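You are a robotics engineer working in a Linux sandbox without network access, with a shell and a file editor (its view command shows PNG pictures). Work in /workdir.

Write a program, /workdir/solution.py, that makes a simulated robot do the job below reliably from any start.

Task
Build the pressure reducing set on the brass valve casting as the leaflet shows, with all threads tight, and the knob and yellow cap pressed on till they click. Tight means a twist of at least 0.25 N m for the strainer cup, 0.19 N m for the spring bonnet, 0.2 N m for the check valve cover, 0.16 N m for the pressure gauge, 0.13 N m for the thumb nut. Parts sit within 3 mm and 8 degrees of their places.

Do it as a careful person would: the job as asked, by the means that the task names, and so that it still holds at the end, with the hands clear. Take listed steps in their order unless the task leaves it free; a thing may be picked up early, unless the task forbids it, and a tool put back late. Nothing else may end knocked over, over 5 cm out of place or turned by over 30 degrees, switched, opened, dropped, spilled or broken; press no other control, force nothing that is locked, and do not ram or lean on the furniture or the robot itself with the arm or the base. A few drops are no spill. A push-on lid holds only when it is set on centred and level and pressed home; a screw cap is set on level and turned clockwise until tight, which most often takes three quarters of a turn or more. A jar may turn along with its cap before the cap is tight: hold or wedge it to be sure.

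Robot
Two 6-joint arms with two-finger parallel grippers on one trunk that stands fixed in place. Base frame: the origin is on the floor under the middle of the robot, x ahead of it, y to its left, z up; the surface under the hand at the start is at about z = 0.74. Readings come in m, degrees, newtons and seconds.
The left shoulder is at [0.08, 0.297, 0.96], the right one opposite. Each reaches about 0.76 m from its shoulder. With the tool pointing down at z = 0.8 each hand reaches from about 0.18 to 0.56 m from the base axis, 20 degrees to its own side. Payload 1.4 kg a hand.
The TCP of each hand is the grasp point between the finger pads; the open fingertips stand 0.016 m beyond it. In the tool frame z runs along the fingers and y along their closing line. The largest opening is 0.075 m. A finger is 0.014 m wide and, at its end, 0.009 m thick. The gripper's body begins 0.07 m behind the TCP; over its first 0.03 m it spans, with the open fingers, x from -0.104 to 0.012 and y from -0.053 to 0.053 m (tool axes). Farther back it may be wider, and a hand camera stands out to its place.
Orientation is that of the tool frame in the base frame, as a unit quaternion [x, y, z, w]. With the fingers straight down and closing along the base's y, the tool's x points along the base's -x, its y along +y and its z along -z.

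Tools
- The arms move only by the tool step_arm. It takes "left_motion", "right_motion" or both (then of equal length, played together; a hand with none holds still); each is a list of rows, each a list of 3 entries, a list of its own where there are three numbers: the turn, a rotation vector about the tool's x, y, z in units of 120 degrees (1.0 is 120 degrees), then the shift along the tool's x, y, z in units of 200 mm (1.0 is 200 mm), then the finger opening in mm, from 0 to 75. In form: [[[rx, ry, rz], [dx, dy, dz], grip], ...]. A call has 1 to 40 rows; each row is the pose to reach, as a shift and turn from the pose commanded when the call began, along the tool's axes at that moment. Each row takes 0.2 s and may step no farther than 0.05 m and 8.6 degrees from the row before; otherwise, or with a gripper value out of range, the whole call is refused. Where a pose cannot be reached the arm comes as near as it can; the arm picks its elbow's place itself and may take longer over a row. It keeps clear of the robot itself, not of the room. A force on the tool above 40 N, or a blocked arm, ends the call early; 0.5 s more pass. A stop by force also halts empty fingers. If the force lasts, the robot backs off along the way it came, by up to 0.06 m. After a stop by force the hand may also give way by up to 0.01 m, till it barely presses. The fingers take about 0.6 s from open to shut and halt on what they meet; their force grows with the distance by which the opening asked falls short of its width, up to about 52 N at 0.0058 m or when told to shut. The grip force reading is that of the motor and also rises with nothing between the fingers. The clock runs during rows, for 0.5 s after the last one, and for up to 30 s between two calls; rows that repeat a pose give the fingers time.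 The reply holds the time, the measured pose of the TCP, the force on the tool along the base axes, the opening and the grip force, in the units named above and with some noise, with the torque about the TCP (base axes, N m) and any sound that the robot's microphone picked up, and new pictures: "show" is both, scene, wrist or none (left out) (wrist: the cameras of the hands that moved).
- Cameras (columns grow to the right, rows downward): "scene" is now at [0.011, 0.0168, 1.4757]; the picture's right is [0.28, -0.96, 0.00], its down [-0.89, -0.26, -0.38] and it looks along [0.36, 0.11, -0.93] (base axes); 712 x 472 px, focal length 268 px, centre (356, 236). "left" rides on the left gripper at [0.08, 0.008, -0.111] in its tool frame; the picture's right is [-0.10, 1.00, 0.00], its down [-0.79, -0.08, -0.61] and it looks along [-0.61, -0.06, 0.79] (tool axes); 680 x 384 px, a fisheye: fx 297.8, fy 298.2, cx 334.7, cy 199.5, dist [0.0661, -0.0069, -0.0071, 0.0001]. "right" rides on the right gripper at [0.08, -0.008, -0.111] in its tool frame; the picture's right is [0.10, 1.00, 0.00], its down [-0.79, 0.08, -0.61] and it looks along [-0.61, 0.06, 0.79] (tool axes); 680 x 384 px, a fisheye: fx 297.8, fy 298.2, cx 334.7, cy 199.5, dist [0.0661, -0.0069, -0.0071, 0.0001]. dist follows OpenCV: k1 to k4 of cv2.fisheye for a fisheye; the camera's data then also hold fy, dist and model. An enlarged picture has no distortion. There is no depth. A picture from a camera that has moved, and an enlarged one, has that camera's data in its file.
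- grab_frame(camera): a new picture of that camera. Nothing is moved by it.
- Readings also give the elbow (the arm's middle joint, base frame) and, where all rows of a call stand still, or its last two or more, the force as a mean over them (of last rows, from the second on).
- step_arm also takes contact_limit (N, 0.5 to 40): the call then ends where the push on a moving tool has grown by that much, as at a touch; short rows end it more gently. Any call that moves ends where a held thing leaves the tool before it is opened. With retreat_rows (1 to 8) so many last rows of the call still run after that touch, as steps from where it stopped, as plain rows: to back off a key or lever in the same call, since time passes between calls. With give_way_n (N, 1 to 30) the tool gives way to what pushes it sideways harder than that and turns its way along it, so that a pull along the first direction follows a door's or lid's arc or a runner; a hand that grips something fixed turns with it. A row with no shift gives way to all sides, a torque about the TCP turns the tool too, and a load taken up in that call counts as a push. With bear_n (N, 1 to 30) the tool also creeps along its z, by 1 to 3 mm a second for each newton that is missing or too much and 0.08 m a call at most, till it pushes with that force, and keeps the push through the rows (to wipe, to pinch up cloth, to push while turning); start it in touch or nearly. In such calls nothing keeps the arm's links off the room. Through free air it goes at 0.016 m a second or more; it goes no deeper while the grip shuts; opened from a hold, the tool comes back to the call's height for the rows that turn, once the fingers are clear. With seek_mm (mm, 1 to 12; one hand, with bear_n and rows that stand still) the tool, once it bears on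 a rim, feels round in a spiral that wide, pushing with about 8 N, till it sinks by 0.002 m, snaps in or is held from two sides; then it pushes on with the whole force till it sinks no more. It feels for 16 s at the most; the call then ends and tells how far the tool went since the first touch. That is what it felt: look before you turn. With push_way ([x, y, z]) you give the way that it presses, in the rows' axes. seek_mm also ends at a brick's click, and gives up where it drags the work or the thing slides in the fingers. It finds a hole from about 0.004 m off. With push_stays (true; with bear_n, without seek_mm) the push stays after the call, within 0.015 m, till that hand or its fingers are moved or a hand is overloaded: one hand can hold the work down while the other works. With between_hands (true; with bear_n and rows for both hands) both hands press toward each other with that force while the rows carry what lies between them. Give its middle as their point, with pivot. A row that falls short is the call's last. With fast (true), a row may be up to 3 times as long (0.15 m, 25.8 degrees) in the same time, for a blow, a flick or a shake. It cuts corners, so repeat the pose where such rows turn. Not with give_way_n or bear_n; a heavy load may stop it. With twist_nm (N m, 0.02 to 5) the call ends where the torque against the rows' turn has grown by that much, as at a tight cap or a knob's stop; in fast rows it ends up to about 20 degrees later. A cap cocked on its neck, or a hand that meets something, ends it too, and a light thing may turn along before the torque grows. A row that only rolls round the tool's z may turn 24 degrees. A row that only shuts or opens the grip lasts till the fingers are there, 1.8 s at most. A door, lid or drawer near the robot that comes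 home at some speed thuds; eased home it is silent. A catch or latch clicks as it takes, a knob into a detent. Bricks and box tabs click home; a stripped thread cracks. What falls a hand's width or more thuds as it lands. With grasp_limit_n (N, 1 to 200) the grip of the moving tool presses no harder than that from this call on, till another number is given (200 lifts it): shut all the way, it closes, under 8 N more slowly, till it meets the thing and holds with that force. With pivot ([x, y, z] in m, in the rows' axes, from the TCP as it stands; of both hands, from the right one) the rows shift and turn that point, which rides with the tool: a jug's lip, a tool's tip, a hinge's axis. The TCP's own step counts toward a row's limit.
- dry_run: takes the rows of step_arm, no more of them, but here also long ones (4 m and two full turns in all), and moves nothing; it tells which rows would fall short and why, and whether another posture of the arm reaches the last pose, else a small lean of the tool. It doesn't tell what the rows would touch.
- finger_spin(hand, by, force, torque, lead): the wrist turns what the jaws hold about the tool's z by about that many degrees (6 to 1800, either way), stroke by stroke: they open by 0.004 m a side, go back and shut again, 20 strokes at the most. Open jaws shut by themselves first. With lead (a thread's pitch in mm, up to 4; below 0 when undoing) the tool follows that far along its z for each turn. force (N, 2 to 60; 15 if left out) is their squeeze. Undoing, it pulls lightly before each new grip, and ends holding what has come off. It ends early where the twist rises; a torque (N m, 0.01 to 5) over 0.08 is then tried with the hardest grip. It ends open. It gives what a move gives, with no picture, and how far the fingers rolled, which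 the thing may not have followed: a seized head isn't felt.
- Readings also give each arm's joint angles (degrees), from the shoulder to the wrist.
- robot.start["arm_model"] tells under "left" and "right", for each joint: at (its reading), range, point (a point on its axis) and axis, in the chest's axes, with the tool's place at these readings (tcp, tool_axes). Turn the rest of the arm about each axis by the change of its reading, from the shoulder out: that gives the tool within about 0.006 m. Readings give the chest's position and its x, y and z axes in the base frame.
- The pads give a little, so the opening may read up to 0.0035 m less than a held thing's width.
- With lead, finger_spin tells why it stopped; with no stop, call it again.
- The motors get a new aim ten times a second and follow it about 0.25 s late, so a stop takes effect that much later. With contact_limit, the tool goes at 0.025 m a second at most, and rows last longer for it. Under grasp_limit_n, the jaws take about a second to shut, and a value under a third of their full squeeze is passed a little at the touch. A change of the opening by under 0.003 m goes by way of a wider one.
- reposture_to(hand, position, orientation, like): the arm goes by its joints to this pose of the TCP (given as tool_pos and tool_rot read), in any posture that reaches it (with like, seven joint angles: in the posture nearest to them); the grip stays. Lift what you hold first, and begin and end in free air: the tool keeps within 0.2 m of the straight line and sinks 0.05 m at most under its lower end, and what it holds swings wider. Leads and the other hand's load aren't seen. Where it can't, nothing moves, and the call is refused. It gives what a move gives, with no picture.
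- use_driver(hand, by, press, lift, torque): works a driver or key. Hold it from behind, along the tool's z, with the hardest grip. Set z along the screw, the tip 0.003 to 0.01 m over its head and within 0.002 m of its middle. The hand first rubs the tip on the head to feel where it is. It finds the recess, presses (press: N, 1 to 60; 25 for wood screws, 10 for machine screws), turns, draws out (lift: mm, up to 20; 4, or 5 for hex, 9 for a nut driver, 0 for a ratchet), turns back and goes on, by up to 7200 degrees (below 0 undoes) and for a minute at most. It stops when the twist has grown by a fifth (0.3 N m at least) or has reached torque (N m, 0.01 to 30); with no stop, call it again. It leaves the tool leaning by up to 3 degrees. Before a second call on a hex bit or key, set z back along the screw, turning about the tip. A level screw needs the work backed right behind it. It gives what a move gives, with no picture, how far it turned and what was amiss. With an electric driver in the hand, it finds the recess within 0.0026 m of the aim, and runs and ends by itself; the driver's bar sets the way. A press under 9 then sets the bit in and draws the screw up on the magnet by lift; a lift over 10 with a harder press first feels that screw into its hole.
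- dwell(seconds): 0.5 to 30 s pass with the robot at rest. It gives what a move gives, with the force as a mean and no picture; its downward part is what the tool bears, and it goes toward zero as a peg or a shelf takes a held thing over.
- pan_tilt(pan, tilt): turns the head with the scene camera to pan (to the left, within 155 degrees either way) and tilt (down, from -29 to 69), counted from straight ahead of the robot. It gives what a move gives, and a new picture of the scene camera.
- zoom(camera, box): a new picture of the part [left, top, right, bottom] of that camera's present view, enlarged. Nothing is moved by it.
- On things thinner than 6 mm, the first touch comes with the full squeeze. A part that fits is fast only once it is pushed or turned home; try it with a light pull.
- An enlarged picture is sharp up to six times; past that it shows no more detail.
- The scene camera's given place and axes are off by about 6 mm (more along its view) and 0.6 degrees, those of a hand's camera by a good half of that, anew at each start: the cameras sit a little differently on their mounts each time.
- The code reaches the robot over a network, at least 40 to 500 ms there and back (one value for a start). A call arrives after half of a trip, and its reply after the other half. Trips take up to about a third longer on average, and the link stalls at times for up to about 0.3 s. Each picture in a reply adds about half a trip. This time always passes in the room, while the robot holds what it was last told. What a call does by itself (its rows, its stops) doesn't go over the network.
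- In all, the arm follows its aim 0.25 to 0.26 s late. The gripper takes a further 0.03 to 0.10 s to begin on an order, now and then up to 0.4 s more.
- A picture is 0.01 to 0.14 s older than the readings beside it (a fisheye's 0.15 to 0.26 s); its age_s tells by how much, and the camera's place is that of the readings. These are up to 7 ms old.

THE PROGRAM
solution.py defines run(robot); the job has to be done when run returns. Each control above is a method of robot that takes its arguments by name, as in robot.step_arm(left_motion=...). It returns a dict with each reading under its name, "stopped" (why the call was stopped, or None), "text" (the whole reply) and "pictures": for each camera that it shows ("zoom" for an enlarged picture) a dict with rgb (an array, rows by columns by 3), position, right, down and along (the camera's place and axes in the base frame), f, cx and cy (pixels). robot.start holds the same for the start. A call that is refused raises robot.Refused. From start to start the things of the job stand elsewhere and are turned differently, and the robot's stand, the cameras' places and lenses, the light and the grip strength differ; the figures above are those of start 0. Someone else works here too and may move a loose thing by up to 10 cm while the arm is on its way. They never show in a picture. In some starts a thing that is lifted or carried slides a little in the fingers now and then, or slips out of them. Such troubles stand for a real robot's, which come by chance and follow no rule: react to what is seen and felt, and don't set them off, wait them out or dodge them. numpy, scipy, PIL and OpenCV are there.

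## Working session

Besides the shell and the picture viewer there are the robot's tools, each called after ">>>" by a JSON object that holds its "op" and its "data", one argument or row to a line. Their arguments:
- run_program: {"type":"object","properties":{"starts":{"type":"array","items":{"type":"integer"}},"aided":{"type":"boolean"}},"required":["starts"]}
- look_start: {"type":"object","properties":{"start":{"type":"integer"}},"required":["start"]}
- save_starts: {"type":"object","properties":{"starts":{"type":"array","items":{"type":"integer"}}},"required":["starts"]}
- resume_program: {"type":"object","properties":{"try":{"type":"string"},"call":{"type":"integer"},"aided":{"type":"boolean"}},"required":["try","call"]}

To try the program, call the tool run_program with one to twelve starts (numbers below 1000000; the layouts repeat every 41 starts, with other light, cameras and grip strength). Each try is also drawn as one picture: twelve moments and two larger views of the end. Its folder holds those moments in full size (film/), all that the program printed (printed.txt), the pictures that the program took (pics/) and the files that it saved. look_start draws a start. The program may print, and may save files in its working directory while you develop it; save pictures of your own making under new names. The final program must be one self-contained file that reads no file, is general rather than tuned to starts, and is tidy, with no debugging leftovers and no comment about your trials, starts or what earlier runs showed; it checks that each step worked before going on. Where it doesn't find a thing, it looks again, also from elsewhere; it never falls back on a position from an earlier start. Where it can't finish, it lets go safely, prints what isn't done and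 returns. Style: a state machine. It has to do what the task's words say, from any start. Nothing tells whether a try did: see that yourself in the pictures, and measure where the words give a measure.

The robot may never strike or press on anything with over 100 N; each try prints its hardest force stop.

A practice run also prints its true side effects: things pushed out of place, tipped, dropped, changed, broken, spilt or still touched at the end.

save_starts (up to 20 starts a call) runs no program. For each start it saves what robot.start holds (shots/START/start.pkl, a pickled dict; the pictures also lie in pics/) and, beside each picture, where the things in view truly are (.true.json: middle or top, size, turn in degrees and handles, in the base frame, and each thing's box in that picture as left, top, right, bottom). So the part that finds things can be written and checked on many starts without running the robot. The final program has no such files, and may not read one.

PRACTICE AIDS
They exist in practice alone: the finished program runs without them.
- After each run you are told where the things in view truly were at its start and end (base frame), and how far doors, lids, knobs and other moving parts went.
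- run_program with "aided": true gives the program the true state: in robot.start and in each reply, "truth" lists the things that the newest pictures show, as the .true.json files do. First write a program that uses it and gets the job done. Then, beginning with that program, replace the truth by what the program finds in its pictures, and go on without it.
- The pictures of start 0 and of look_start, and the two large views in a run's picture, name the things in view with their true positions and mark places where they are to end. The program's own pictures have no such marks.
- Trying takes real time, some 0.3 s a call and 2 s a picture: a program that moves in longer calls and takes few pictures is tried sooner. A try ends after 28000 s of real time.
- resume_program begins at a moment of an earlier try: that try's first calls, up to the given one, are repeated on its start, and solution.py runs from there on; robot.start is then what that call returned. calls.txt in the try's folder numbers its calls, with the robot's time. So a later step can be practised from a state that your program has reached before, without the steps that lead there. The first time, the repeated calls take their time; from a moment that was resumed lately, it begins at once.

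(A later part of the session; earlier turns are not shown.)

```bash
cd /workdir && cat src/e_kit.py src/f_hand.py src/g_plan.py src/h_rig.py
```

```text
# ---------------------------------------------------------------- the kit

MAT, WOOD, BRASS, BLACK, WHITE, GREY, STEEL, BLUE, GREEN, YELLOW, ORANGE, RED, CLEAR = range(13)
ALONG_X = rot([0, np.pi / 2, 0])


def ring(inner, outer, height, colour):
    return Lathe([(inner, 0, colour), (outer, 0), (outer, height), (inner, height)])


def coil(height):
    return [(11.7 + 1.5 * np.cos(a), height + 1.5 * np.sin(a), GREEN) for a in np.arange(8) * np.pi / 4]


SHAPES = {
    "cup seal": ring(17.8, 21.2, 4, BLACK),
    "strainer mesh": Lathe([(9, 0, WHITE), (11.7, 0), (11.7, 5, GREY), (11.7, 55, WHITE), (11.7, 60), (9, 60)]),
    "strainer cup": Lathe([(18, 0, BLACK), (21.6, 0), (21.6, 14), (19, 14, CLEAR), (19, 57), (16, 61), (0, 61),
                           (0, 57), (15.5, 57), (15.5, 14, BLACK), (18, 14)]),
    "reducer cartridge": Lathe([(0, 0, BLUE), (11, 0), (11, 16), (6, 16, BRASS), (6, 32), (5, 33), (0, 33)]),
    "diaphragm": Lathe([(6.5, 0, BLACK), (17.7, 0), (17.7, 3.5), (10, 3.5, STEEL), (10, 14), (6.5, 14)]),
    "slip ring": ring(14.3, 17.7, 11, WHITE),
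    "coil spring": Lathe(*[coil(h) for h in np.linspace(1.5, 38.5, 7)], smooth=True),
    "spring plate": Lathe([(0, 0, BRASS), (9.5, 0), (9.5, 6), (13.6, 6), (13.6, 9), (6, 9), (6, 18), (5, 19), (0, 19)]),
    "spring bonnet": Lathe([(22.5, 0, BLACK), (25, 0), (25, 16), (23, 18), (18, 18), (18, 61.5), (16.5, 63),
                            (8, 63, BRASS), (8, 72), (7, 73), (0, 73), (0, 58, BLACK), (14.5, 58), (14.5, 14), (22.5, 14)]),
    "setting knob": Lathe([(8.3, 0, GREEN), (16.7, 0), (16.7, 16), (14.7, 18), (0, 18), (0, 10), (8.3, 10)]),
    "fibre washer": ring(13.2, 16, 4, ORANGE),
    "check valve": Lathe([(0, 0, WHITE), (10, 0), (10, 22), (7, 22, GREY), (7, 36), (0, 36)]),
    "check valve cover": Lathe([(13.5, 0, BRASS), (16.2, 0), (16.2, 12), (15.2, 13), (10.5, 13), (10.5, 21), (12.2, 21),
                                (12.2, 27), (0, 27), (0, 23), (8, 23), (8, 10), (13.5, 10)]),
    "pressure gauge": Lathe([(0, 0, BRASS), (6.6, 0), (6.6, 14), (10, 14), (10, 22, BLACK), (20, 22), (20, 41),
                             (18.3, 42, WHITE), (0, 42)]),
    "test point cap": Lathe([(5.2, 0, YELLOW), (8.1, 0), (8.1, 16), (7, 17), (0, 17), (0, 11), (5.2, 11)]),
    "thumb nut": Lathe([(3, 0, BRASS), (6, 0), (6, 5), (9.5, 5), (9.5, 14), (3, 14)]),
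    "stop lever": Group(Block((-8.6, -8.6, 0), (-4.8, 8.6, 8), STEEL), Block((4.8, -8.6, 0), (8.6, 8.6, 8), STEEL),
                        Block((-4.8, -8.6, 0), (4.8, -4.8, 8), STEEL), Block((-4.8, 4.8, 0), (4.8, 8.6, 8), STEEL),
                        Block((8.6, -8, 4), (24, 8, 8), STEEL), Block((24, -8.6, 2.5), (56.5, 8.6, 12), RED)),
}

PORTS = {"stem": -113, "strainer": -57, "reducer": 3, "check": 57, "test": 88, "gauge": 122}


def port(name, *profile):
    return Lathe([(0, 20, BRASS), (profile[0][0], 20), *profile]), (PORTS[name] * MM, 0, 0)


CASTING = Group(
    port("stem", (10, 47), (3, 47), (3, 64.5), (1.9, 65.6), (0, 65.6)),
    port("strainer", (21.9, 42.3), (17.4, 42.3), (17.4, 54.5), (16.5, 55.5), (13.8, 55.5), (12.4, 54.2), (12.4, 41), (0, 41)),
    port("reducer", (24, 53.8), (21.4, 53.8), (21.4, 64.3), (20.6, 65.2), (19.2, 65.2), (18.4, 64.2), (18.4, 54.5),
         (12.6, 54.5), (11.6, 53.2), (11.6, 38), (0, 38)),
    port("check", (16.3, 50.3), (12.9, 50.3), (12.9, 60.7), (12.1, 61.5), (11.4, 61.5), (10.3, 60.4), (10.3, 48), (0, 48)),
    port("test", (8.4, 45.1), (4.6, 45.1), (4.6, 54.2), (3.6, 55.4), (0, 55.4)),
    port("gauge", (10.4, 51.5), (8.1, 51.5), (6.8, 50.4), (6.8, 40), (0, 40)),
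    (Lathe([(0, 0, BRASS), (13.3, 0), (13.3, 13), (17.3, 13), (17.3, 312), (13.3, 312), (13.3, 325), (0, 325)]),
     (-0.1615, 0, 0.021), ALONG_X),
    *[(Lathe([(0, 0, BRASS), (21, 0), (21, 10), (0, 10)]), (s * MM, 0, 0.021), ALONG_X) for s in (-148, 141)],
    *[Block((s - 10.3, -36, 0), (s + 10.3, 36, 6), BRASS) for s in (-57, 97)],
    Block((-117.4, -4.4, 47), (-108.6, 4.4, 55), BRASS), Block((-147.5, -4.5, 38), (-140.5, 4.5, 49.5), BRASS))


class Kind:
    """What is known of a part; heights are in mm above the casting's feet.

    seat: where its foot ends up. mouth: where its foot can first catch on something.
    tip: how far above its foot the fingertips hold it for fitting. fix: how it is made fast.
    """

    def __init__(self, name, port, seat, mouth, tip, fix=None, torque=0.0, either_way=False):
        self.name, self.shape, self.port = name, SHAPES[name], PORTS[port] * MM
        self.seat, self.mouth, self.tip = seat * MM, mouth * MM, tip * MM
        self.fix, self.torque, self.either_way = fix, torque, either_way
        self.round = isinstance(self.shape, Lathe)

    @cached_property
    def points(self):
        return skin_of(self.shape, 1.5 * MM)[0]

    @cached_property
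    def height(self):
        return self.points[:, 2].max()

    @cached_property
    def diameter(self):
        return 2 * self.points[:, 1].max()


KINDS = {kind.name: kind for kind in (
    Kind("cup seal", "strainer", 42.3, 55.5, 0, either_way=True),
    Kind("strainer mesh", "strainer", 41, 55.5, 38, either_way=True),
    Kind("strainer cup", "strainer", 46, 55.5, 36, "screw", 0.25),
    Kind("reducer cartridge", "reducer", 38, 54.5, 20),
    Kind("diaphragm", "reducer", 54.5, 71, 5),
    Kind("slip ring", "reducer", 58, 65.2, 4.5, either_way=True),
    Kind("coil spring", "reducer", 58, 69, 22, either_way=True),
    Kind("spring plate", "reducer", 92, 98, 9.8),
    Kind("spring bonnet", "reducer", 54, 65.2, 40, "screw", 0.19),
    Kind("setting knob", "reducer", 117, 127, 3, "click"),
    Kind("fibre washer", "check", 50.3, 61.5, 0, either_way=True),
    Kind("check valve", "check", 48, 61.5, 23),
    Kind("check valve cover", "check", 54, 61.5, 3, "screw", 0.2),
    Kind("pressure gauge", "gauge", 40, 51.5, 24, "screw", 0.16),
    Kind("test point cap", "test", 45.1, 55.4, 4, "click"),
    Kind("stop lever", "stem", 47, 65.6, 1),
    Kind("thumb nut", "stem", 55, 65.6, 4, "screw", 0.13))}


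def peg(x, y, radius, height):
    return Solid(Lathe([(0, 0, WOOD), (radius, 0), (radius, height), (0, height)]), (x * MM, y * MM, 0))


PEGS = [peg(100, 140, 12, 10), peg(-38, 140, 19, 13), peg(-38, 70, 14, 10), peg(-38, -70, 14, 13),
        peg(30, 70, 14, 11), peg(100, -140, 11, 13),
        Solid(Block((-116, 14, 0), (-88, 26, 10), WOOD)), Solid(Block((-116, 62, 0), (-88, 69, 10), WOOD))]


# ---------------------------------------------------------------- the gripper

FINGERTIP = 16.5 * MM
FINGER_OUTLINE = np.array([[(5.4, 6.5, -3.2), (5.4, 3.3, 14.8)], [(5.4, 0, 14.8), (-5.0, 0, 14.8)],
                           [(-5.0, 0, 14.8), (-23.2, 0.5, -3.2)]]) * MM


def finger(side):
    """One finger in the tool frame, with its pad on the plane y = 0."""
    levels = [(15.5, -5.2, 3.4), (-5, -25, 7), (-36, -56, 22), (-50, -92, 28), (-62, -92, 28)]
    return Group(*[Hull([(x, side * y, z) for z, back, thick in pair for x in (5.6, back) for y in (0, thick)])
                   for pair in zip(levels, levels[1:])])


FINGERS = {side: finger(side) for side in (-1, 1)}


def fingers_at(p, R, width):
    """The fingers' pieces for a tool pose and an opening in mm."""
    return [Solid(piece.shape, p + R[:, 1] * side * width * MM / 2, R)
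            for side, group in FINGERS.items() for piece in group.pieces]


def find_mount(view, width):
    """The camera's true place in the tool frame, from a picture of the open fingers in that frame."""
    share = np.linspace(0.12, 0.88, 14)[:, None]
    line = np.concatenate([a + share * (b - a) for a, b in FINGER_OUTLINE]) + [0, width * MM / 2, 0]
    along = np.repeat(unit(FINGER_OUTLINE[:, 1] - FINGER_OUTLINE[:, 0]), len(share), 0)
    image, pixels = tone(view, 2.0), []
    shifts = np.stack(np.meshgrid(*[np.arange(-70, 71, 2)] * 2), -1).reshape(-1, 1, 2)
    for mirror in ([1, 1, 1], [1, -1, 1]):
        guess = view.project(line * mirror)
        normals = 2 * unit(view.project((line + 1e-4 * along) * mirror) - guess)[:, ::-1] * [1, -1]
        contrast = norm(sample(image, guess + shifts + normals) - sample(image, guess + shifts - normals))
        pixels.append(guess + shifts[np.minimum(contrast, 1.2).mean(1).argmax()])
    points, tangents = (np.r_[v, v * [1, -1, 1]] for v in (line, along))
    p = gauss_newton(lambda p: (view.posed(p, view.R).project(points) - np.concatenate(pixels)).ravel(),
                     view.p, np.full(3, 1e-5))[0]
    p, met, _ = fit_edges(lambda _: [(lambda p: (view.posed(p, view.R), points), tangents, None)],
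                          p, [4 * MM] * 3, np.array([1, 0.6, 0.4]) * MM)
    return p if met > 0.6 and norm(p - view.p) < 14 * MM else None


# ---------------------------------------------------------------- room for the gripper

FINGER_BULK = np.array([(-62, -94, 30), (-50, -94, 30), (-36, -58, 23), (-5, -26, 9), (16.5, -5.4, 5)])


def box_outline(low, high, spacing):
    return Block(low, high, BLACK).skin(spacing * MM)[0]


HAND_BULK = np.concatenate([box_outline((-107, -56, -102), (15, 56, -60), 7),
                            box_outline((-80, -36, -180), (-8, 36, -102), 9),
                            box_outline((15, -34, -145), (108, 34, -86), 8)])


@lru_cache(maxsize=64)
def gripper_cloud(shut, opened):
    """Points in the tool frame that cover the gripper while it shuts; the openings are in mm."""
    points = []
    for z in np.r_[16.5:-8:-2.5, -10:-62:-6]:
        back, thick = (np.interp(z, FINGER_BULK[:, 0], FINGER_BULK[:, k]) for k in (1, 2))
        spacing, inner, outer = 3 if z > -8 else 7, shut / 2, opened / 2 + thick
        xs, ys = (np.linspace(a, b, int((b - a) / spacing) + 2) for a, b in ((back, 5.6), (inner, outer)))
        points += [(x, side * y, z) for x in xs for y in ys for side in (-1, 1)
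                   if z > 16 or x in (back, 5.6) or y in (inner, outer)]
    return np.r_[np.array(points) * MM, HAND_BULK]


def placed(cloud, p, R):
    """A cloud of points at each of several poses."""
    return p[..., None, :] + cloud @ np.swapaxes(R, -1, -2)


def cells_of(points):
    cells = np.rint((points[..., :2] - MAP_ORIGIN) / MM).astype(np.int32)
    return np.clip(cells[..., 0], 0, MAP_SHAPE[0] - 1), np.clip(cells[..., 1], 0, MAP_SHAPE[1] - 1)


class Terrain:
    """The heights of everything on the bench; the gripper always comes from above."""

    MARGINS = np.array([1.5, 3, 6, 10]) * MM

    def __init__(self, floor, solids):
        self.floor, self.things, self.levels = floor, np.zeros(MAP_SHAPE, np.float32), {}
        for solid in solids:
            points = solid.skin(1.5 * MM)[0]
            np.maximum.at(self.things, cells_of(points), points[:, 2].astype(np.float32))

    def overlap(self, points, margin):
        """How far each cloud of points would have to rise to keep a margin from things."""
        if margin not in self.levels:
            reach = int(margin / MM + 0.6)
            level = np.maximum(self.floor, self.things + np.float32(0.7 * margin))
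            level = cv2.dilate(level, np.ones((2 * round(0.42 * reach) + 1,) * 2, np.uint8))
            self.levels[margin] = cv2.dilate(level, cv2.getStructuringElement(cv2.MORPH_CROSS, (3, 3)),
                                             iterations=reach - round(0.42 * reach))
        return np.max(self.levels[margin][cells_of(points)] - points[..., 2], -1)

    def crowding(self, points):
        """The cost of a cloud's nearness to things; endless where it would touch them."""
        cost = np.inf
        for margin, lower in zip(self.MARGINS, (6, 2.5, 0.6, 0)):
            if self.overlap(points, margin) > 0.6 * MM:
                break
            cost = lower
        return cost


def best_first(nodes, limit=40.0):
    """Yields options by rising cost from (cost, node) pairs.

    A node that can be called is only worked out when its turn comes; it gives more such pairs,
    whose costs add to its own.
    """
    heap, count, spent = [], itertools.count(), 0.0
    while True:
        for cost, node in nodes:
            if spent + cost < limit:
                heapq.heappush(heap, (spent + cost, next(count), node))
        if not heap:
            return
        spent, _, node = heapq.heappop(heap)
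        nodes = node() if callable(node) else ()
        if not callable(node):
            node.cost = spent
            yield node


LEAN_LIMITS = (-48 * DEG, 36 * DEG)


def tool_turn(yaw, lean=0.0):
    """The tool pointing down; a lean below zero lowers its camera side."""
    return rot_z(yaw) @ rot([0, lean, 0]) @ DOWN


def pad_contact(kind, lean, point, depth):
    """The width at which the pads meet a part, and the length along which they touch it.

    The point of the part lies between the pads at this depth from the fingertips.
    """
    local = (kind.points - point) @ tool_turn(0, lean) + UP * (FINGERTIP - depth)
    back = np.interp(local[:, 2] / MM, FINGER_BULK[:, 0], FINGER_BULK[:, 1]) * MM
    between = kind.points[(local[:, 2] < FINGERTIP) & (local[:, 0] < 5.4 * MM) & (local[:, 0] > back)]
    if not len(between):
        return 0.0, 0.0
    half = np.abs(between[:, 1]).max()
    touched = between[np.abs(between[:, 1]) > half - 0.3 * MM]
    if kind.round:
        touched = touched[np.abs(touched[:, 0]) < 2 * MM]
    return 2 * half, np.ptp(touched[:, 2]) if len(touched) else 0.0


@lru_cache(maxsize=None)
def pinches(kind, lean, final):
    """Ways to hold a part with the tool leaning against its axis: (cost, point, depth, width)."""
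    if not kind.round:
        options = [(np.array([x, 0, 5]) * MM, 4 * MM, cost) for x, cost in ((0, 0 if final else 1), (30, 2 if final else 0))]
    elif final:
        options = [(UP * (kind.tip + 2 * MM), 2 * MM, 0)]
    else:
        options = [(UP * h, depth, abs(h - kind.height / 2) / (20 * MM))
                   for h in np.arange(2 * MM, kind.height, 2 * MM) for depth in np.array([2, 5, 9]) * MM]
    found = []
    for point, depth, cost in options:
        width, length = pad_contact(kind, lean, point, depth)
        if final or length > 1.5 * MM:
            found.append((cost + 3 * np.exp(-length / (5 * MM)) * (not final) + 0.5 * (depth < 3 * MM),
                          point, depth, width))
    kept = []
    for option in sorted(found, key=lambda option: option[0]):
        if all(norm(option[1] - other[1]) > 5 * MM or option[2] != other[2] for other in kept):
            kept.append(option)
    return kept[:6]


class Stance:
    """A hand's pose in taking or leaving a part, with the openings in mm."""

    def __init__(self, arm, p, R, width, opening, lean=0.0):
        self.arm, self.p, self.R, self.width, self.opening, self.lean = arm, p, R, width, opening, lean
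        self.cost = 0.0


def strain(arm, p, R):
    """The cost of poses near the end of an arm's reach, or with the wrist rolled far."""
    q = inverse(arm.hand, p, R) - arm.model.x[:6]
    room = joint_room(q)
    return np.where(room > 0.7 * DEG, 3 * np.exp(-np.abs(room) / (4 * DEG)) + 0.3 * np.abs(q[..., 5]), np.inf)


def blocked_view(terrain, arm, p, R, target):
    """Whether something stands between the hand's camera and a point."""
    eye = p + R @ arm.mount_p
    sight = target + (eye - target)[..., None, :] * np.linspace(0.1, 0.9, 24)[:, None]
    return terrain.overlap(sight, 6 * MM) > 0


class GraspSearch:
    """The ways to take one part where it lies."""

    def __init__(self, kind, part, terrain):
        self.kind, self.part, self.terrain = kind, part, terrain
        self.own = Terrain(np.float32(0), [part])

    def at_lean(self, arms, lean, final=False):
        """Grasps with the tool at this lean against the part's axis."""
        R = self.part.R @ np.array([tool_turn(turn, lean) for turn in
                                    np.arange(0, 360, 7.5 if self.kind.round else 180) * DEG])
        pitch = np.arctan2(R[:, 2, 0], -R[:, 2, 2])
        sound = (np.abs(R[:, 2, 1]) < 0.3) & (pitch > LEAN_LIMITS[0] - 3 * DEG) & (pitch < LEAN_LIMITS[1] + 3 * DEG)
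        R, tilt = R[sound], np.abs(pitch[sound]) / (30 * DEG) + 5 * np.abs(R[sound, 2, 1])
        for cost, point, depth, width in pinches(self.kind, lean, final) if sound.any() else ():
            p = self.part.at(point) - R[:, :, 2] * (FINGERTIP - depth)
            for arm in arms:
                costs = cost + tilt + strain(arm, p, R)
                costs += 2 * blocked_view(self.terrain, arm, p + UP * 0.04, R, self.part.middle + UP * 5 * MM)
                for k in np.flatnonzero(np.isfinite(costs)):
                    yield costs[k], partial(self.openings, arm, p[k], R[k], round(width / MM), lean)

    def openings(self, arm, p, R, width, lean):
        for opening in {min(w, 74) for w in (width + 8, width + 16, round(self.kind.diameter / MM) + 14)}:
            cost = self.terrain.crowding(placed(gripper_cloud(width, opening), p, R))
            if np.isfinite(cost):
                cost += self.own.crowding(placed(gripper_cloud(opening, opening), p, R)) / 2
                yield cost + opening * 1e-3, Stance(arm, p, R, width, opening, lean)


def rest_pitch(lean, quarters):
    """The tool's pitch for putting down a part held at this lean, and how far the part must then tip.

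    The part is to rest so many quarter turns from upright.
    """
    wishes = wrap(lean + np.array([-1, 1]) * quarters * np.pi / 2)
    pitches = np.clip(wishes, *LEAN_LIMITS)
    best = np.argmin(np.abs(wishes - pitches) + 0.01 * np.abs(pitches))
    return pitches[best], abs(wishes[best] - pitches[best])


def places(arm, held, width, quarters, terrain, spots):
    """The ways to put down what a hand holds."""
    pitch = rest_pitch(np.arctan2(-held.axis[0], -held.axis[2]), quarters)[0]
    R = np.array([tool_turn(yaw, pitch) for yaw in np.arange(0, 360, 15) * DEG])
    cloud = np.r_[gripper_cloud(round(width), min(round(width) + 12, 75)), held.skin(3 * MM)[0]]

    def crowding(p, R):
        yield 2 * terrain.crowding(placed(cloud, p, R)), Stance(arm, p, R, width, min(width + 12, OPEN))

    for cost, spot in spots[arm.hand]:
        p = spot - (R @ held.middle) * [1, 1, 0] - UP * np.min(cloud @ R[0, 2])
        for k, total in enumerate(cost + strain(arm, p, R)):
            yield total, partial(crowding, p[k], R[k])


# ---------------------------------------------------------------- cameras and arms together

class Rig:
    """The robot with its cameras, calibrated against the bench."""

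    def __init__(self, robot):
        self.robot = robot
        self.arms = {hand: Arm(robot, hand) for hand in SIDE}
        self.rise, self.tilt = 0.0, np.eye(3)
        self.overview = self.board = self.mat = None

    def park(self, hand):
        self.arms[hand].play_path([inverse(hand, np.array([0.1, 0.6 * SIDE[hand], 1.0]),
                                           tool_turn(60 * DEG * SIDE[hand]))], fast=True)

    def head_zoom(self, point):
        centre = self.overview.project(point)
        half = self.overview.size / 12
        centre = np.clip(centre, half, self.overview.size - half)
        reply = self.robot.zoom(camera="scene", box=np.r_[centre - half, centre + half].tolist())
        view = View(reply["pictures"]["zoom"])
        return view.posed(view.p + UP * self.rise, self.tilt @ view.R)

    def survey(self):
        for hand in SIDE:
            self.park(hand)
        self.overview = View(self.robot.pan_tilt(pan=0, tilt=62)["pictures"]["scene"])
        tiles = [self.head_zoom(np.array([x, y, 0.76])) for x in (0.25, 0.43, 0.62)
                 for y in (0.40, 0.14, -0.12, -0.38)]
        self.board, self.rise, self.tilt = fit_board(tiles)
        tiles = [v.posed(v.p + UP * self.rise, self.tilt @ v.R) for v in tiles]
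        self.mat = MatMap(tiles)
        return tiles

    def hand_view(self, hand, searches=(5, 3)):
        """A wide picture from a hand, which also refines what is known of that hand's pose."""
        arm = self.arms[hand]
        raw = View(self.robot.grab_frame(camera=hand)["pictures"][hand])
        guess = arm.place_camera(raw)
        located = self.mat.locate(guess, searches)
        if located:
            arm.learn(guess, *located)
        return arm.place_camera(raw), bool(located)

    def hand_zoom(self, hand, point, half):
        """An enlarged picture round a point."""
        arm = self.arms[hand]
        p, R = arm.pose
        wide = arm.camera.posed(p + R @ arm.mount_p, R @ arm.mount_R)
        size = np.clip(half * wide.scale(point), 57, 190)
        centre = np.clip(wide.project(point), size, wide.size - size)
        reply = self.robot.zoom(camera=hand, box=np.r_[centre - size, centre + size].tolist())
        return arm.place_camera(View(reply["pictures"]["zoom"]))

    def find_fingers(self, hand):
        arm = self.arms[hand]
        p, R = arm.pose
        view = self.hand_zoom(hand, p + R[:, 2] * 5 * MM, 0.062)
        mount = find_mount(view.posed(arm.mount_p, R.T @ view.R), arm.width)
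        if mount is not None:
            arm.mount_p = mount
        return mount is not None

    def calibrate(self, hand):
        arm, side, found, fingers = self.arms[hand], SIDE[hand], 0, False
        for x, y, z, yaw, pitch in ((0.38, 0.40, 0.96, 0, 0), (0.36, 0.36, 0.95, 70, 0),
                                    (0.38, 0.30, 0.95, -70, 0), (0.44, 0.30, 0.96, 0, -25),
                                    (0.33, 0.08, 0.95, -40, 0)):
            R = tool_turn(yaw * side * DEG, pitch * DEG)
            arm.play_path([arm.solve(np.array([x, y * side, z]), R)], fast=True)
            fingers = fingers or self.find_fingers(hand)
            found += self.hand_view(hand, (36, 8, 3) if found < 3 else (14, 5, 3))[1]
        return found, fingers
```

```bash
cd /workdir && cat src/j_scene.py src/k_hands.py dev/h.py dev/x_asm.py dev/x_r.py dev/x_fric5.py dev/fake.py dev/dl.py build.py
```

```text
# ---------------------------------------------------------------- where things are

class Scene:
    """What is known of the things on the bench."""

    def __init__(self, rig):
        self.rig, self.loose, self.fitted, self.casting = rig, {}, {}, None
        board = rig.board
        self.floor = board.floor(rig.mat.grid).astype(np.float32)
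        self.pegs = [peg.carried(board.centre, rot_z(board.yaw)) for peg in PEGS]
        on_board = board.outside(rig.mat.grid)
        on_mat = cv2.morphologyEx((rig.mat.weight > 0).astype(np.uint8), cv2.MORPH_CLOSE, np.ones((9, 9)))
        self.flat = (on_board < -3 * MM) | ((on_board > 3 * MM) & (on_mat > 0))

    def built(self):
        return [part.carried(self.casting.p, self.casting.R) for part in self.fitted.values()]

    def solids(self, without=None):
        pegs = self.pegs
        if without in self.loose and KINDS[without].round:
            pegs = [peg for peg in pegs if norm((peg.middle - self.loose[without].p)[:2]) > 4 * MM]
        return [self.casting, *self.built(), *pegs, *[p for name, p in self.loose.items() if name != without]]

    def terrain(self, without=None):
        return Terrain(self.floor, self.solids(without))

    def free_spots(self, terrain):
        """For each hand, the best places to put a part down: (cost, point)."""
        level, free = (cv2.distanceTransform(mask.astype(np.uint8), cv2.DIST_L2, 3)[::8, ::8].ravel() * MM
                       for mask in (self.flat, ~grow(terrain.things > 0, 3) & (self.floor < BOARD_Z + MM)))
        points = np.c_[self.rig.mat.grid[::8, ::8, :2].reshape(-1, 2), self.floor[::8, ::8].ravel()]
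        cost = (np.interp(level, [0.012, 0.025, 0.04], [30, 3, 0]) + np.interp(free, [0.025, 0.045, 0.08], [30, 3, 0])
                + np.interp(points[:, 0], [0.2, 0.3], [4, 0]))
        reach = {hand: norm((points - base_of(hand))[:, :2]) for hand in SIDE}
        cost += np.interp(reach["right"], [0.44, 0.48, 0.52], [0, 2, 12])
        spots = {}
        for hand in SIDE:
            total = cost + np.interp(reach[hand], [0.2, 0.26, 0.43, 0.48, 0.53], [30, 0, 0, 2, 30])
            spots[hand] = []
            while len(spots[hand]) < 8 and total.min() < 25:
                best = points[total.argmin()]
                spots[hand].append((total.min(), best))
                total = np.where(norm(points - best) < 0.035, np.inf, total)
        return spots

    def settled(self, kind, part, quarters):
        """Where a part that was let go will come to rest."""
        axis = (UP, unit(part.axis * [1, 1, 0]), -UP)[quarters]
        R = rot_between(part.axis, axis) @ part.R
        rested = Solid(kind.shape, part.middle - R @ part.local(part.middle), R)
        rested.p[2] += self.floor[cells_of(rested.middle)] - rested.skin(1.5 * MM)[0][:, 2].min()
        return rested

    def look_at(self, arm, kind):
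        part = self.loose[kind.name]
        _, located = self.rig.hand_view(arm.hand)
        view = self.rig.hand_zoom(arm.hand, part.middle, part.size + 12 * MM)
        others = fingers_at(*arm.pose, arm.width)
        found, share = refine(part, [view], [0.004, 0.004, 0.0002], [0, 0, 0] if kind.round else [0.02, 0.02, 0.05],
                              (5, 3, 2, 1, 0.6), others)
        self.seen = (view, found, share, located, (found.p - part.p) / MM)
        self.loose[kind.name] = found
        return found


# ---------------------------------------------------------------- taking and putting down

HOME = {"left": np.array([0.30, 0.36, 0.97]), "right": np.array([0.30, -0.38, 0.97])}
NEAR_BODY = 0.33


class Handling:
    """Carries parts about the bench; the part in a hand is kept in that hand's tool frame."""

    def __init__(self, rig, scene):
        self.rig, self.scene = rig, scene
        self.arm = self.kind = self.held = None
        self.width = 0.0

    # ---- moving

    def carried(self):
        return self.held.carried(*self.arm.pose)

    def bulk(self, arm):
        cloud = gripper_cloud(0, int(max(arm.width, arm.grip) / 5 + 1) * 5)[::3]
        return np.r_[cloud, self.held.skin(4 * MM)[0]] if self.held and arm is self.arm else cloud

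    def travel(self, arm, p, R, grip=None):
        """Rises, crosses above everything in the way, and comes down to a pose."""
        terrain, cloud, (start_p, start_R) = self.scene.terrain(), self.bulk(arm), arm.pose
        level = min(start_p[2], p[2])
        for _ in range(5):
            first = arm.solve_near(at_height(start_p, max(start_p[2], level)), start_R)
            last = arm.solve_near(at_height(p, max(p[2], level)), R)
            crossing = np.linspace(first, last, int(np.abs(last - first).max() / (6 * DEG)) + 2)
            poses = [arm.model.pose(q, arm.play) for q in crossing]
            need = terrain.overlap(placed(cloud, *map(np.array, zip(*poses))), 16 * MM)
            if need.max() < 0:
                break
            level = max(pose[0][2] + lift for pose, lift in zip(poses, need) if lift >= 0) + 4 * MM
        path = [arm.solve_near(at_height(start_p, z), start_R) for z in np.arange(start_p[2], level, 0.025)[1:]]
        path += [first, last] if level > start_p[2] else [last]
        self.follow(arm, path, fast=True, grip=grip)
        if level > p[2]:
            heights = np.linspace(level, p[2], int((level - p[2]) / 0.03) + 2)[1:]
            self.follow(arm, [arm.solve_near(at_height(p, z), R) for z in heights])

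    def follow(self, arm, path, **options):
        """Follows a path through free air."""
        reply = arm.play_path(path, **options)
        if reply["stopped"]:
            raise Trouble(f"the {arm.hand} arm was stopped: {reply['stopped']}")
        if np.abs(arm.q - path[-1]).max() > 4 * DEG:
            raise Trouble(f"the {arm.hand} arm fell short")

    def shift(self, arm, p, R, step=0.02):
        self.follow(arm, arm.line(p, R, step))

    def retire(self, hand):
        arm = self.rig.arms[hand]
        if norm(arm.pose[0][:2] - HOME[hand][:2]) > 0.06 and arm.pose[0][1] * SIDE[hand] < HOME[hand][1] * SIDE[hand]:
            self.travel(arm, HOME[hand], tool_turn(0))

    def make_way(self, hand, point):
        """Sends the other arm home if it is near where this hand is going."""
        other = "left" if hand == "right" else "right"
        there = self.rig.arms[other].pose[0]
        if norm((there - point)[:2]) < 0.36 or there[1] * SIDE[other] < 0.15:
            self.retire(other)

    def reachable(self, stances):
        """Those of the stances that the arm reaches, clear of the robot's own body."""
        refused = []
        for stance in stances:
            arm, p, R = stance.arm, stance.p, stance.R
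            if any(other.arm is arm and norm(p - other.p) < 0.03 and norm(rotvec(R @ other.R.T)) < 14 * DEG
                   for other in refused):
                continue
            try:
                postures = [arm.solve_near(p + UP * 0.07, R), arm.solve(p + UP * 0.01, R), arm.solve(p, R)]
            except Trouble:
                continue
            if p[0] < NEAR_BODY:
                self.make_way(arm.hand, p)
            if p[0] >= NEAR_BODY or arm.clears_body(postures):
                yield stance
            else:
                refused.append(stance)

    # ---- planning

    def final_grasp(self, kind):
        """A grasp by which the right hand can fit the part, if there is one as it stands."""
        part = self.scene.loose[kind.name]
        if part.axis[2] < np.cos(6 * DEG):
            return None
        search = GraspSearch(kind, part, self.scene.terrain(kind.name))
        return next(self.reachable(best_first(search.at_lean([self.rig.arms["right"]], 0.0, True), 7)), None)

    def plan_transfer(self, kind):
        """A grasp that leaves the part better to take: more upright, freer or nearer.

        Gives the grasp and how many quarter turns from upright the part is then to rest.
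        """
        part, terrain = self.scene.loose[kind.name], self.scene.terrain(kind.name)
        search, spots = GraspSearch(kind, part, terrain), self.scene.free_spots(terrain)
        steady = (5 if kind.name == "pressure gauge" else 10) * DEG
        for quarters in range(round(angle_between(part.axis, UP) / (np.pi / 2)) + 1):
            nodes, hopeless = [], set()
            for lean in np.arange(-180, 180, 6) * DEG:
                pitch, rest = rest_pitch(lean, quarters)
                if rest <= steady:
                    nodes.append((rest / (4 * DEG) + abs(pitch) / (12 * DEG),
                                  partial(search.at_lean, self.rig.arms.values(), lean)))
            for grasp in self.reachable(g for g in best_first(nodes, 22) if (g.arm, g.lean) not in hopeless):
                held = part.relative(grasp.p, grasp.R)
                if next(best_first(places(grasp.arm, held, grasp.width, quarters, terrain, spots)), None):
                    return grasp, quarters
                hopeless.add((grasp.arm, grasp.lean))
        raise Trouble(f"no way was found to take the {kind.name}")

    # ---- doing

    def pick(self, kind, grasp, force):
        arm, part, p, R = grasp.arm, self.scene.loose[kind.name], grasp.p, grasp.R
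        self.make_way(arm.hand, p)
        above = max(part.skin(3 * MM)[0][:, 2].max() + FINGERTIP - p[2], 0)
        self.travel(arm, p + UP * (above + 22 * MM), R, grip=grasp.opening)
        found = self.scene.look_at(arm, kind)
        if kind.round:
            found = Solid(found.shape, found.p, rot_between(part.axis, found.axis) @ part.R)
        p, R = found.at(part.local(p)), found.R @ part.R.T @ R
        self.follow(arm, [arm.solve_near(p + UP * (above + 6 * MM), R)])
        if above > 8 * MM:
            self.shift(arm, p + UP * 6 * MM, R, 0.012)
        self.shift(arm, p + UP * 2.5 * MM, R)
        arm.play_path([arm.solve(p, R)])
        self.miss = (arm.pose[0] - p) @ R / MM
        arm.send([arm.q + arm.lag], [0], grasp_limit_n=force)
        self.arm, self.kind, self.width = arm, kind, arm.width
        self.held = found.relative(*arm.pose)
        self.held.p[1] -= self.held.at(found.local(p))[1]
        del self.scene.loose[kind.name]
        self.follow(arm, [arm.solve_near(p + UP * z, R) for z in (0.008, 0.018, 0.03)])

    def look_at_held(self):
        arm, (p, R) = self.arm, self.arm.pose
        part = self.carried()
        view = self.rig.hand_zoom(arm.hand, part.middle, part.size + 8 * MM)
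        part, share = refine(part, [view], np.array([2, 0.3, 1.5]) * MM, [0.01, 0.06, 0.01],
                             (3, 2, 1, 0.6, 0.4), fingers_at(p, R, arm.width), R)
        self.held = part.relative(p, R)
        return view, share

    def put_down(self, quarters):
        arm, kind, terrain = self.arm, self.kind, self.scene.terrain()
        options = places(arm, self.held, self.width, quarters, terrain, self.scene.free_spots(terrain))
        place = next(self.reachable(best_first(options)), None)
        if not place:
            raise Trouble(f"no place was found for the {kind.name}")
        self.make_way(arm.hand, place.p)
        self.travel(arm, place.p + UP * 0.025, place.R)
        self.rig.hand_view(arm.hand)
        self.shift(arm, place.p + UP * 5 * MM, place.R)
        arm.move(place.p - UP * 5 * MM, place.R, step=0.004, contact_limit=5)
        part = self.carried()
        arm.send([arm.q + arm.lag], [min(self.width + 12, OPEN)])
        self.held = None
        self.scene.loose[kind.name] = self.scene.settled(kind, part, quarters)
        p, R = arm.pose
        rise = max(part.skin(3 * MM)[0][:, 2].max() + FINGERTIP - p[2], 0) + 0.02
        self.follow(arm, [arm.solve_near(p + UP * z, R) for z in np.linspace(0, rise, 5)[1:]])


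# ---- dev harness
import pickle, time, sys, io, os
np.set_printoptions(precision=2,suppress=True,linewidth=220)
class Counted:
    def __init__(self,robot,n=0): self.__dict__.update(r=robot,n=n,start=robot.start,Refused=robot.Refused,last=robot.start,t=robot.start.get('t',0),truth={})
    def __getattr__(self,k):
        f=getattr(self.r,k)
        def g(**kw):
            self.n+=1; rep=f(**kw); self.last=rep; self.t=rep.get('t',self.t)
            for o in rep.get('truth') or []: self.truth[o['name']]=o
            return rep
        return g
class _P(pickle.Pickler):
    def persistent_id(self,o):
        if isinstance(o,(int,float,str,tuple,list,dict,np.ndarray)): return None
        if isinstance(o,Counted): return 'robot'
        if isinstance(o,type) and globals().get(o.__name__) is o: return 'class:'+o.__name__
        if 'KINDS' in globals():
            for k,v in KINDS.items():
                if o is v: return 'kind:'+k
                if o is v.shape: return 'shape:'+k
            if o is CASTING: return 'class:CASTING'
class _U(pickle.Unpickler):
    def persistent_load(self,k): return self.robot if k=='robot' else (KINDS[k[5:]] if k.startswith('kind:') else SHAPES[k[6:]] if k.startswith('shape:') else globals()[k[6:]])
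    def find_class(self,m,n):
        return globals()[n] if n in globals() and isinstance(globals()[n],type) else super().find_class(m,n)
def stash(robot,obj,tag=''):
    with open(f'st_{robot.n}.pkl','wb') as f: _P(f).dump(obj)
    print(f'[stash {robot.n} t={robot.t:.0f} {tag}]')
def unstash(robot,folder,n):
    with open(f'/workdir/runs/{folder}/st_{n}.pkl','rb') as f:
        u=_U(f); u.robot=robot; robot.n=n; return u.load()
def keep(name,v):
    cv2.imwrite(name+'.png',v.rgb[:,:,::-1])
    import json
    json.dump(dict(position=v.p.tolist(),right=v.R[:,0].tolist(),down=v.R[:,1].tolist(),along=v.R[:,2].tolist(),f=v.f[0],fy=v.f[1],cx=v.centre[0],cy=v.centre[1],**({} if v.dist is None else dict(dist=v.dist.tolist(),model='fisheye'))),open(name+'.json','w'))
class W: pass
LOG=[]
def log(tag,v,so,arm):
    tag=f'{len(LOG):02d}_'+tag.replace(' ','_'); keep(tag,v); LOG.append((tag,so.p,so.R,*arm.pose,arm.width)); pickle.dump(LOG,open('LOG.pkl','wb'))
def setup(robot):
    rig,T,off,tiles=unstash(robot,'012_start1',38); sc=Scene(rig)
    for a in rig.arms.values(): a.bias=WEIGHT_LAG.copy()
    sc.loose={n:Solid(SHAPES[n],at_height(np.array(o['centre'])+off,o['foot_top_z'][0])) for n,o in T.items() if n in SHAPES}
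    sc.loose['stop lever']=Solid(SHAPES['stop lever'],sc.loose['stop lever'].p-[0,.024,0],rot_z(90*DEG))
    sc.loose['pressure gauge']=Solid(SHAPES['pressure gauge'],np.array([.353,-.078,.74])+off); sc.loose['thumb nut']=Solid(SHAPES['thumb nut'],np.array([.561,-.086,.74])+off)
    c=Solid(CASTING,at_height(np.array(T['valve casting']['centre'])+off,.74),rot_z(86*DEG))
    sc.casting,share=refine(c,tiles,[.003,.003,1e-4],[0,0,.02],[3,2,1,.6])
    return Handling(rig,sc)
def pick(H,kind,g,force):
    H.pick(kind,g,force); v,so,share,ok,moved=H.scene.seen; log(f'pick {kind.name}',v,so,H.arm)
    print(f'pick {g.arm.hand} {kind.name} c {g.cost:.1f} lean {g.lean/DEG:.0f} mat {ok} moved',moved,f'sh {share:.2f} miss',H.miss,f'w {g.width:.1f} {H.width:.1f} {H.arm.width:.1f} gf',H.arm.reply[g.arm.hand+'_grasp_force'])
def look_held(H):
    was=H.held; v,share=H.look_at_held(); log('held '+H.kind.name,v,H.carried(),H.arm)
    print(f'  held',H.held.p*1000,'d',(H.held.p-was.p)*1000,'axis',H.held.axis[:2]/DEG,f'sh {share:.2f}')
def show(H):
    """side and under views of the held part from the left camera"""
    L,A=H.rig.arms['left'],H.arm; X=np.array([0.33,-0.10,0.96]); k=H.kind
    for j,(R,el) in enumerate(((tool_turn(-10*DEG),0),(rot([55*DEG,0,0])@tool_turn(-10*DEG),0))):
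        try:
            H.travel(A,X-R@H.held.middle,R)
            if j==0:
                d=heading(-90*DEG); RL=tool_turn(-90*DEG,-52.5*DEG); H.travel(L,X-0.33*d-RL@L.mount_p,RL); H.rig.hand_view('left')
            so=H.carried(); log(f'side{j} {k.name}',H.rig.hand_zoom('left',so.middle,0.01),so,A)
        except Trouble as e: print('show',e)
    H.retire('left')
def get(H,name,force=50,look=True):
    kind=KINDS[name]
    for _ in range(3):
        g=H.final_grasp(kind)
        if g: break
        g,q=H.plan_transfer(kind); pick(H,kind,g,25); H.put_down(q)
    pick(H,kind,g,force)
    if look: look_held(H); show(H)
def port_at(H,z,kind=None): return H.scene.casting.at([(kind or H.kind).port,0,z])
def plan_fit(H):
    k,arm,sc=H.kind,H.arm,H.scene; terrain=Terrain(sc.floor,[s for s in sc.solids()]); ys=np.arange(0,360,7.5)*DEG
    if not k.round: ys=np.array([azimuth(-sc.casting.R[:,0])-azimuth(DOWN@H.held.R[:,0])])
    R=np.array([tool_turn(y) for y in ys]); p=port_at(H,k.seat)-R@H.held.p
    cloud=gripper_cloud(round(H.width),round(H.width)+8); cloud=cloud[norm(cloud[:,:2])>0.03]
    others=Terrain(sc.floor,[sc.casting]+[b for n,b in zip(sc.fitted,sc.built()) if KINDS[n].port!=k.port]+list(sc.loose.values()))
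    cost=strain(arm,p,R)+np.minimum(strain(arm,p+UP*0.06,R),5)+np.minimum([others.crowding(c) for c in placed(cloud,p,R)],50)+0.3*np.abs(np.nan_to_num(inverse('right',p,R)[:,5]))
    cost+=3*blocked_view(others,arm,p+UP*0.03,R,port_at(H,k.mouth+.004))
    return R[cost.argmin()],cost.min(),ys[cost.argmin()]
def state(H,tag,r=None):
    arm=H.arm; so=H.carried(); d=(so.p-port_at(H,0))*1000; R=arm.pose[1]
    print(f'  {tag}',d,'tilt',so.axis[:2]/DEG,'F',arm.force,'Tz',arm.torque[2],'w',round(arm.width,1),'roll',round(arm.q[5]/DEG),(r['stopped'] or '')[-50:] if r else '',snd(r) if r else '')
def snd(r): return [(k,v) for k,v in r.items() if k not in KEYS and v]
KEYS={'stopped','text','t','truth','pictures','chest position','chest axes','head pan, tilt'}|{h+'_'+k for h in SIDE for k in ('tool_pos','tool_rot','contact_force','torque','grip_width','grasp_force','joint angles','elbow')}
def look_port(H,tag='port'):
    k,arm,sc=H.kind,H.arm,H.scene; p,R=arm.pose
    v=H.rig.hand_zoom('right',port_at(H,k.mouth),0.07); log(tag+' '+k.name,v,sc.casting,arm)
    others=fingers_at(p,R,arm.width)+([H.carried()] if H.held else [])+sc.built(); old=port_at(H,k.mouth)
    sc.casting,share=refine(sc.casting,[v],[.003,.003,.0002],[0,0,.01],[3,2,1,.6,.4],others)
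    print('  port moved',(port_at(H,k.mouth)-old)*1000,f'sh {share:.2f}')
def align(H):
    k,arm,sc=H.kind,H.arm,H.scene; R,cost,yaw=plan_fit(H)
    top=max([k.mouth]+[s.skin(3*MM)[0][:,2].max() for n,s in sc.fitted.items() if KINDS[n].port==k.port])
    print(f'  yaw {yaw/DEG:.0f} cost {cost:.1f} top {top*1000:.0f}')
    H.travel(arm,port_at(H,top+.016)-R@H.held.p,R); H.rig.hand_view('right'); look_held(H); look_port(H)
    R=rot_between(R@H.held.axis,UP)@R
    if not k.round: R=rot_z(azimuth(-sc.casting.R[:,0])-azimuth(R@H.held.R[:,0]))@R
    G=lambda z:port_at(H,z)-R@H.held.p
    for dz in (10,6,3): H.follow(arm,[arm.solve_near(G(top+dz*MM),R)]); state(H,f'+{dz}')
    if top>k.mouth+.004:
        r=arm.move(G(k.mouth+.006),R,step=0.005,contact_limit=8); state(H,'lower',r)
        if not r['stopped']: H.follow(arm,[arm.solve_near(G(k.mouth+.003),R)]); state(H,'+3')
    return R,G
def report(H,robot,kind):
    v=H.rig.hand_zoom('right',port_at(H,kind.seat+kind.height/2,kind),0.045); log('done '+kind.name,v,H.scene.casting,H.rig.arms['right'])
    t=robot.truth.get(kind.name); c=robot.truth.get('valve casting')
    if t and c: print('  TRUE',(np.array(t['centre'])-c['centre']-kind.port*heading((c['yaw']+.3)*DEG))[:2]*1000,(np.array(t['foot_top_z'])-.74)*1000,'tilt',t['tilt'],'yaw',t['yaw'],'casting',c['centre'],c['yaw'])
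def leave(H,robot):
    arm,k,sc=H.arm,H.kind,H.scene; arm.send([arm.q+arm.lag],[min(75,H.width+8)]); p,R=arm.pose; H.held=None
    sc.fitted[k.name]=Solid(k.shape,[k.port,0,k.seat],rot_z(np.pi))
    rise=max(TABLE_Z+k.seat+k.height+FINGERTIP-p[2],0)+.025
    arm.play_path([arm.solve_near(p+UP*z,R) for z in np.linspace(0,rise,6)[1:]]); report(H,robot,k)
def enter(H,goal):
    k,arm=H.kind,H.arm; R,G=align(H)
    r=arm.move(G(goal-.001),R,step=0.003,contact_limit=6); state(H,'down',r)
    if r['stopped'] and H.carried().p[2]-TABLE_Z>max(k.mouth-.003,goal+.002):
        r=arm.send([arm.q]*3,bear_n=5,seek_mm=3); arm.halted(r); state(H,'seek',r); print('   >>',r['text'][-300:].replace('\n',' | '))
    return R,G
def spin(H,robot,**kw):
    r=robot.finger_spin(hand='right',**kw); H.arm.halted(r); H.arm.grip=H.arm.width; state(H,'spun',r); print('   >>',r['text'][-400:].replace('\n',' | '))
def run(robot):
    robot=Counted(robot); H=setup(robot); A=H.rig.arms['right']
    for n,goal in (('pressure gauge',.040),('test point cap',.044),('fibre washer',.053),('check valve',.047),('check valve cover',.052),('stop lever',.046),('thumb nut',.054)):
        try:
            get(H,n); R,G=enter(H,goal); k=H.kind
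            if k.fix=='screw':
                stash(robot,H,n); spin(H,robot,by=1080,force=15,torque=k.torque*1.3,lead=1.5)
            if k.fix=='click':
                for f in (8,15,25):
                    r=A.send([A.q]*6,bear_n=f); A.halted(r); state(H,f'bear {f}',r)
            leave(H,robot)
        except Trouble as e:
            print('TROUBLE',n,e)
            if H.held: H.arm.send([H.arm.q],[75]); H.held=None
from scipy.spatial.transform import Rotation as RR
def run(robot):
    robot=Counted(robot); L=[]; rng=np.random.default_rng(int(robot.start['left_tool_pos'][0]*1e4)); hand='right'
    Arm(robot,'left').play_path([inverse('left',np.array([0.2,0.55,1.0]),tool_turn(0))])
    arm=Arm(robot,hand); s=SIDE[hand]
    def absolute(tag,c,goal=None):
        q0=arm.q; p,R,_=forward(hand,c); r=robot.reposture_to(hand=hand,position=p.tolist(),orientation=RR.from_matrix(R).as_quat().tolist(),like=arm.reply['right_joint angles']); arm.read(r); arm.lag=c-arm.q
        L.append(dict(tag=tag,q0=q0,goal=goal,rows=[c],q=arm.q,t=robot.t))
    def go(tag,p,R): q=inverse(hand,p,R); absolute(tag,arm.lead([q])[-1],q)
    q0=inverse('right',np.array((0.40,-0.2,0.9)),tool_turn(0)); absolute('to',q0)
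    for a in np.r_[np.arange(0,2.01,0.2),np.arange(1.8,-2.01,-0.2),np.arange(-1.8,0.01,0.2)]: absolute('tri',q0+a*DEG)
    for i in range(10):
        p=np.array([rng.uniform(.3,.47),s*rng.uniform(.1,.4),rng.uniform(0.87,0.9)]); R=tool_turn(rng.uniform(-1.2,1.2))
        go('fast',p+UP*.05,R); go('hover',p+UP*.016,R)
        for k in range(3 if i<4 else 0):
            q=arm.q; r=robot.dwell(seconds=0.7); arm.read(r); arm.lag=L[-1]['rows'][-1]-arm.q; L.append(dict(tag='dwell',rows=L[-1]['rows'],q0=q,q=arm.q,t=robot.t))
        p=p+rng.normal(size=3)*[.001,.001,0]
        for z in (10,6,3,0): go(f'z{z}',p+UP*z*MM,R)
    pickle.dump(L,open('L.pkl','wb')); print(robot.n,robot.t)
"""smoke test of solution.py with a perfect, blind fake robot: fake.py FOLDER CALL"""
import sys,os,json,traceback
os.makedirs('/workdir/tmp/fake',exist_ok=True); os.chdir('/workdir/tmp/fake')
exec(compile(open('/workdir/solution.py').read(),'/workdir/solution.py','exec'))
from scipy.spatial.transform import Rotation as RR
class Fake:
    Refused=ValueError; start={}; t=0; calls=0
    def bind(self,rig):
        self.rig=rig; self.P={h:forward(h,a.q)[:2] for h,a in rig.arms.items()}; self.w={h:a.width for h,a in rig.arms.items()}
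    def rep(self,**k):
        r=dict(stopped=None,text='',t=self.t,pictures={},**k); self.calls+=1
        for h,(p,R) in self.P.items(): r.update({h+'_tool_pos':p,h+'_tool_rot':RR.from_matrix(R).as_quat(),h+'_contact_force':[0,0,0],h+'_torque':[0,0,0],h+'_grip_width':self.w[h]*MM,h+'_grasp_force':0})
        return r
    def dry_run(self,**k): return {'text':'every row is in reach'}
    def step_arm(self,**k):
        for h in SIDE:
            rows=k.get(h+'_motion')
            if rows:
                assert len(rows)<=40; json.dumps(rows); a=self.rig.arms[h]; p,R,_=forward(h,a.q+a.lag); t,s,g=rows[-1]; self.t+=.5+.2*len(rows)
                self.P[h]=(p+R@np.array(s)*.2,R@rot(np.array(t)*120*DEG)); self.w[h]=g if g else 20
        json.dumps(k); return self.rep()
    def finger_spin(self,**k): return self.rep()
    def dwell(self,**k): return self.rep()
    def pic(self,h,key):
        r=self.rep(); self.t+=.3
        if h=='scene': v=self.rig.overview; c,C=v.p,v.R
        else: a=self.rig.arms[h]; p,R=self.P[h]; c,C=p+R@a.mount_p,R@a.mount_R
        r['pictures'][key]=dict(rgb=np.full((384,680,3),90,np.uint8),position=c,right=C[:,0],down=C[:,1],along=C[:,2],f=500,cx=340,cy=192); return r
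    def grab_frame(self,camera): return self.pic(camera,camera)
    def zoom(self,camera,box): json.dumps(box); return self.pic(camera,'zoom')
F=Fake(); _u=unstash
def unstash(robot,folder,n):
    o=_u(robot,folder,n); x=o[0] if isinstance(o,tuple) else o; F.bind(x if isinstance(x,Rig) else x.rig); return o
t0=time.time(); run(F); print('calls',F.calls,'sim',F.t,'cpu',time.time()-t0)
"""dev loader: executes the src modules into one namespace"""
import glob, json, pickle, os, sys, time
os.environ.setdefault('OMP_NUM_THREADS','1'); os.environ.setdefault('OPENBLAS_NUM_THREADS','1')
for _f in sorted(glob.glob('/workdir/src/[a-y]_*.py')):
    exec(compile(open(_f).read(),_f,'exec'))
np.set_printoptions(precision=2,suppress=True,linewidth=200)
def load(path):
    p=json.load(open(path[:-4]+'.json')); p['rgb']=cv2.imread(path)[:,:,::-1].copy(); return View(p)
def survey_dir(s):
    return '/workdir/runs/005_start1' if s==1 else (f'/workdir/runs/006_start{s}' if 2<=s<=9 else f'/workdir/runs/007_start{s}')
def tiles(s): return [load(f) for f in sorted(glob.glob(survey_dir(s)+'/pics/*zoom.png'))[:12]]
def truth(s): return {o['name']:o for o in json.load(open(f'/workdir/shots/{s}/pics/000_scene.true.json'))['things']}
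def save(name,im): cv2.imwrite('/workdir/tmp/'+name+'.png',np.ascontiguousarray(np.clip(im,0,255).astype(np.uint8)[...,::-1] if im.ndim==3 else np.clip(im,0,255).astype(np.uint8)))
def crop(view,centre,half,size=300,pts=None,label=None):
    c=view.project(np.array(centre)); k=size/(2*half*view.scale(np.array(centre)))
    M=np.array([[k,0,size/2-k*c[0]],[0,k,size/2-k*c[1]]]); im=cv2.warpAffine(view.rgb,M,(size,size),flags=cv2.INTER_CUBIC)
    if pts is not None:
        for u in (view.project(pts)-c)*k+size/2: cv2.circle(im,(int(u[0]*16),int(u[1]*16)),10,(255,0,255),-1,cv2.LINE_AA,4)
    if label: cv2.putText(im,label,(2,12),0,0.4,(255,255,0),1)
    return im
def sheet(ims,cols):
    ims=list(ims)+[ims[0]*0]*(-len(ims)%cols); return np.vstack([np.hstack(ims[i:i+cols]) for i in range(0,len(ims),cols)])
def best_tile(T,X): return max(T,key=lambda v:np.min(np.minimum(v.project(np.array(X)),v.size-v.project(np.array(X)))))
def plot(series,w=330,h=250,title=''):
    im=np.full((h,w,3),255,np.uint8); A=np.concatenate([np.c_[x,y] for x,y in series]); lo,hi=A.min(0),A.max(0); hi=hi+1e-9
    f=lambda x,y:np.c_[30+(np.asarray(x)-lo[0])/(hi[0]-lo[0])*(w-40),h-20-(np.asarray(y)-lo[1])/(hi[1]-lo[1])*(h-40)].astype(np.int32)
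    cv2.polylines(im,[f([lo[0],hi[0]],[0,0]),f([0,0],[lo[1],hi[1]])],False,(200,200,200))
    for k,(x,y) in enumerate(series):
        c=[(200,0,0),(0,0,220),(0,150,0),(200,0,200),(0,150,150),(0,0,0)][k%6]; cv2.polylines(im,[f(x,y)],False,c,1,cv2.LINE_AA)
        for u in f(x,y): cv2.circle(im,tuple(map(int,u)),2,c,-1)
    for t,u in ((f'{hi[1]:.2f} {title}',(2,12)),(f'{lo[1]:.2f}',(2,h-22)),(f'{lo[0]:.2f}',(25,h-5)),(f'{hi[0]:.2f}',(w-45,h-5))): cv2.putText(im,t,u,0,0.4,(0,0,0),1)
    return im
"""build.py [dev files...]: src/* (+ dev additions) -> solution.py"""
import glob,sys
parts=sorted(glob.glob('/workdir/src/[a-z]_*.py'))+sys.argv[1:]
open('/workdir/solution.py','w').write(''.join(open(f).read() for f in parts))
compile(open('/workdir/solution.py').read(),'solution.py','exec')
```

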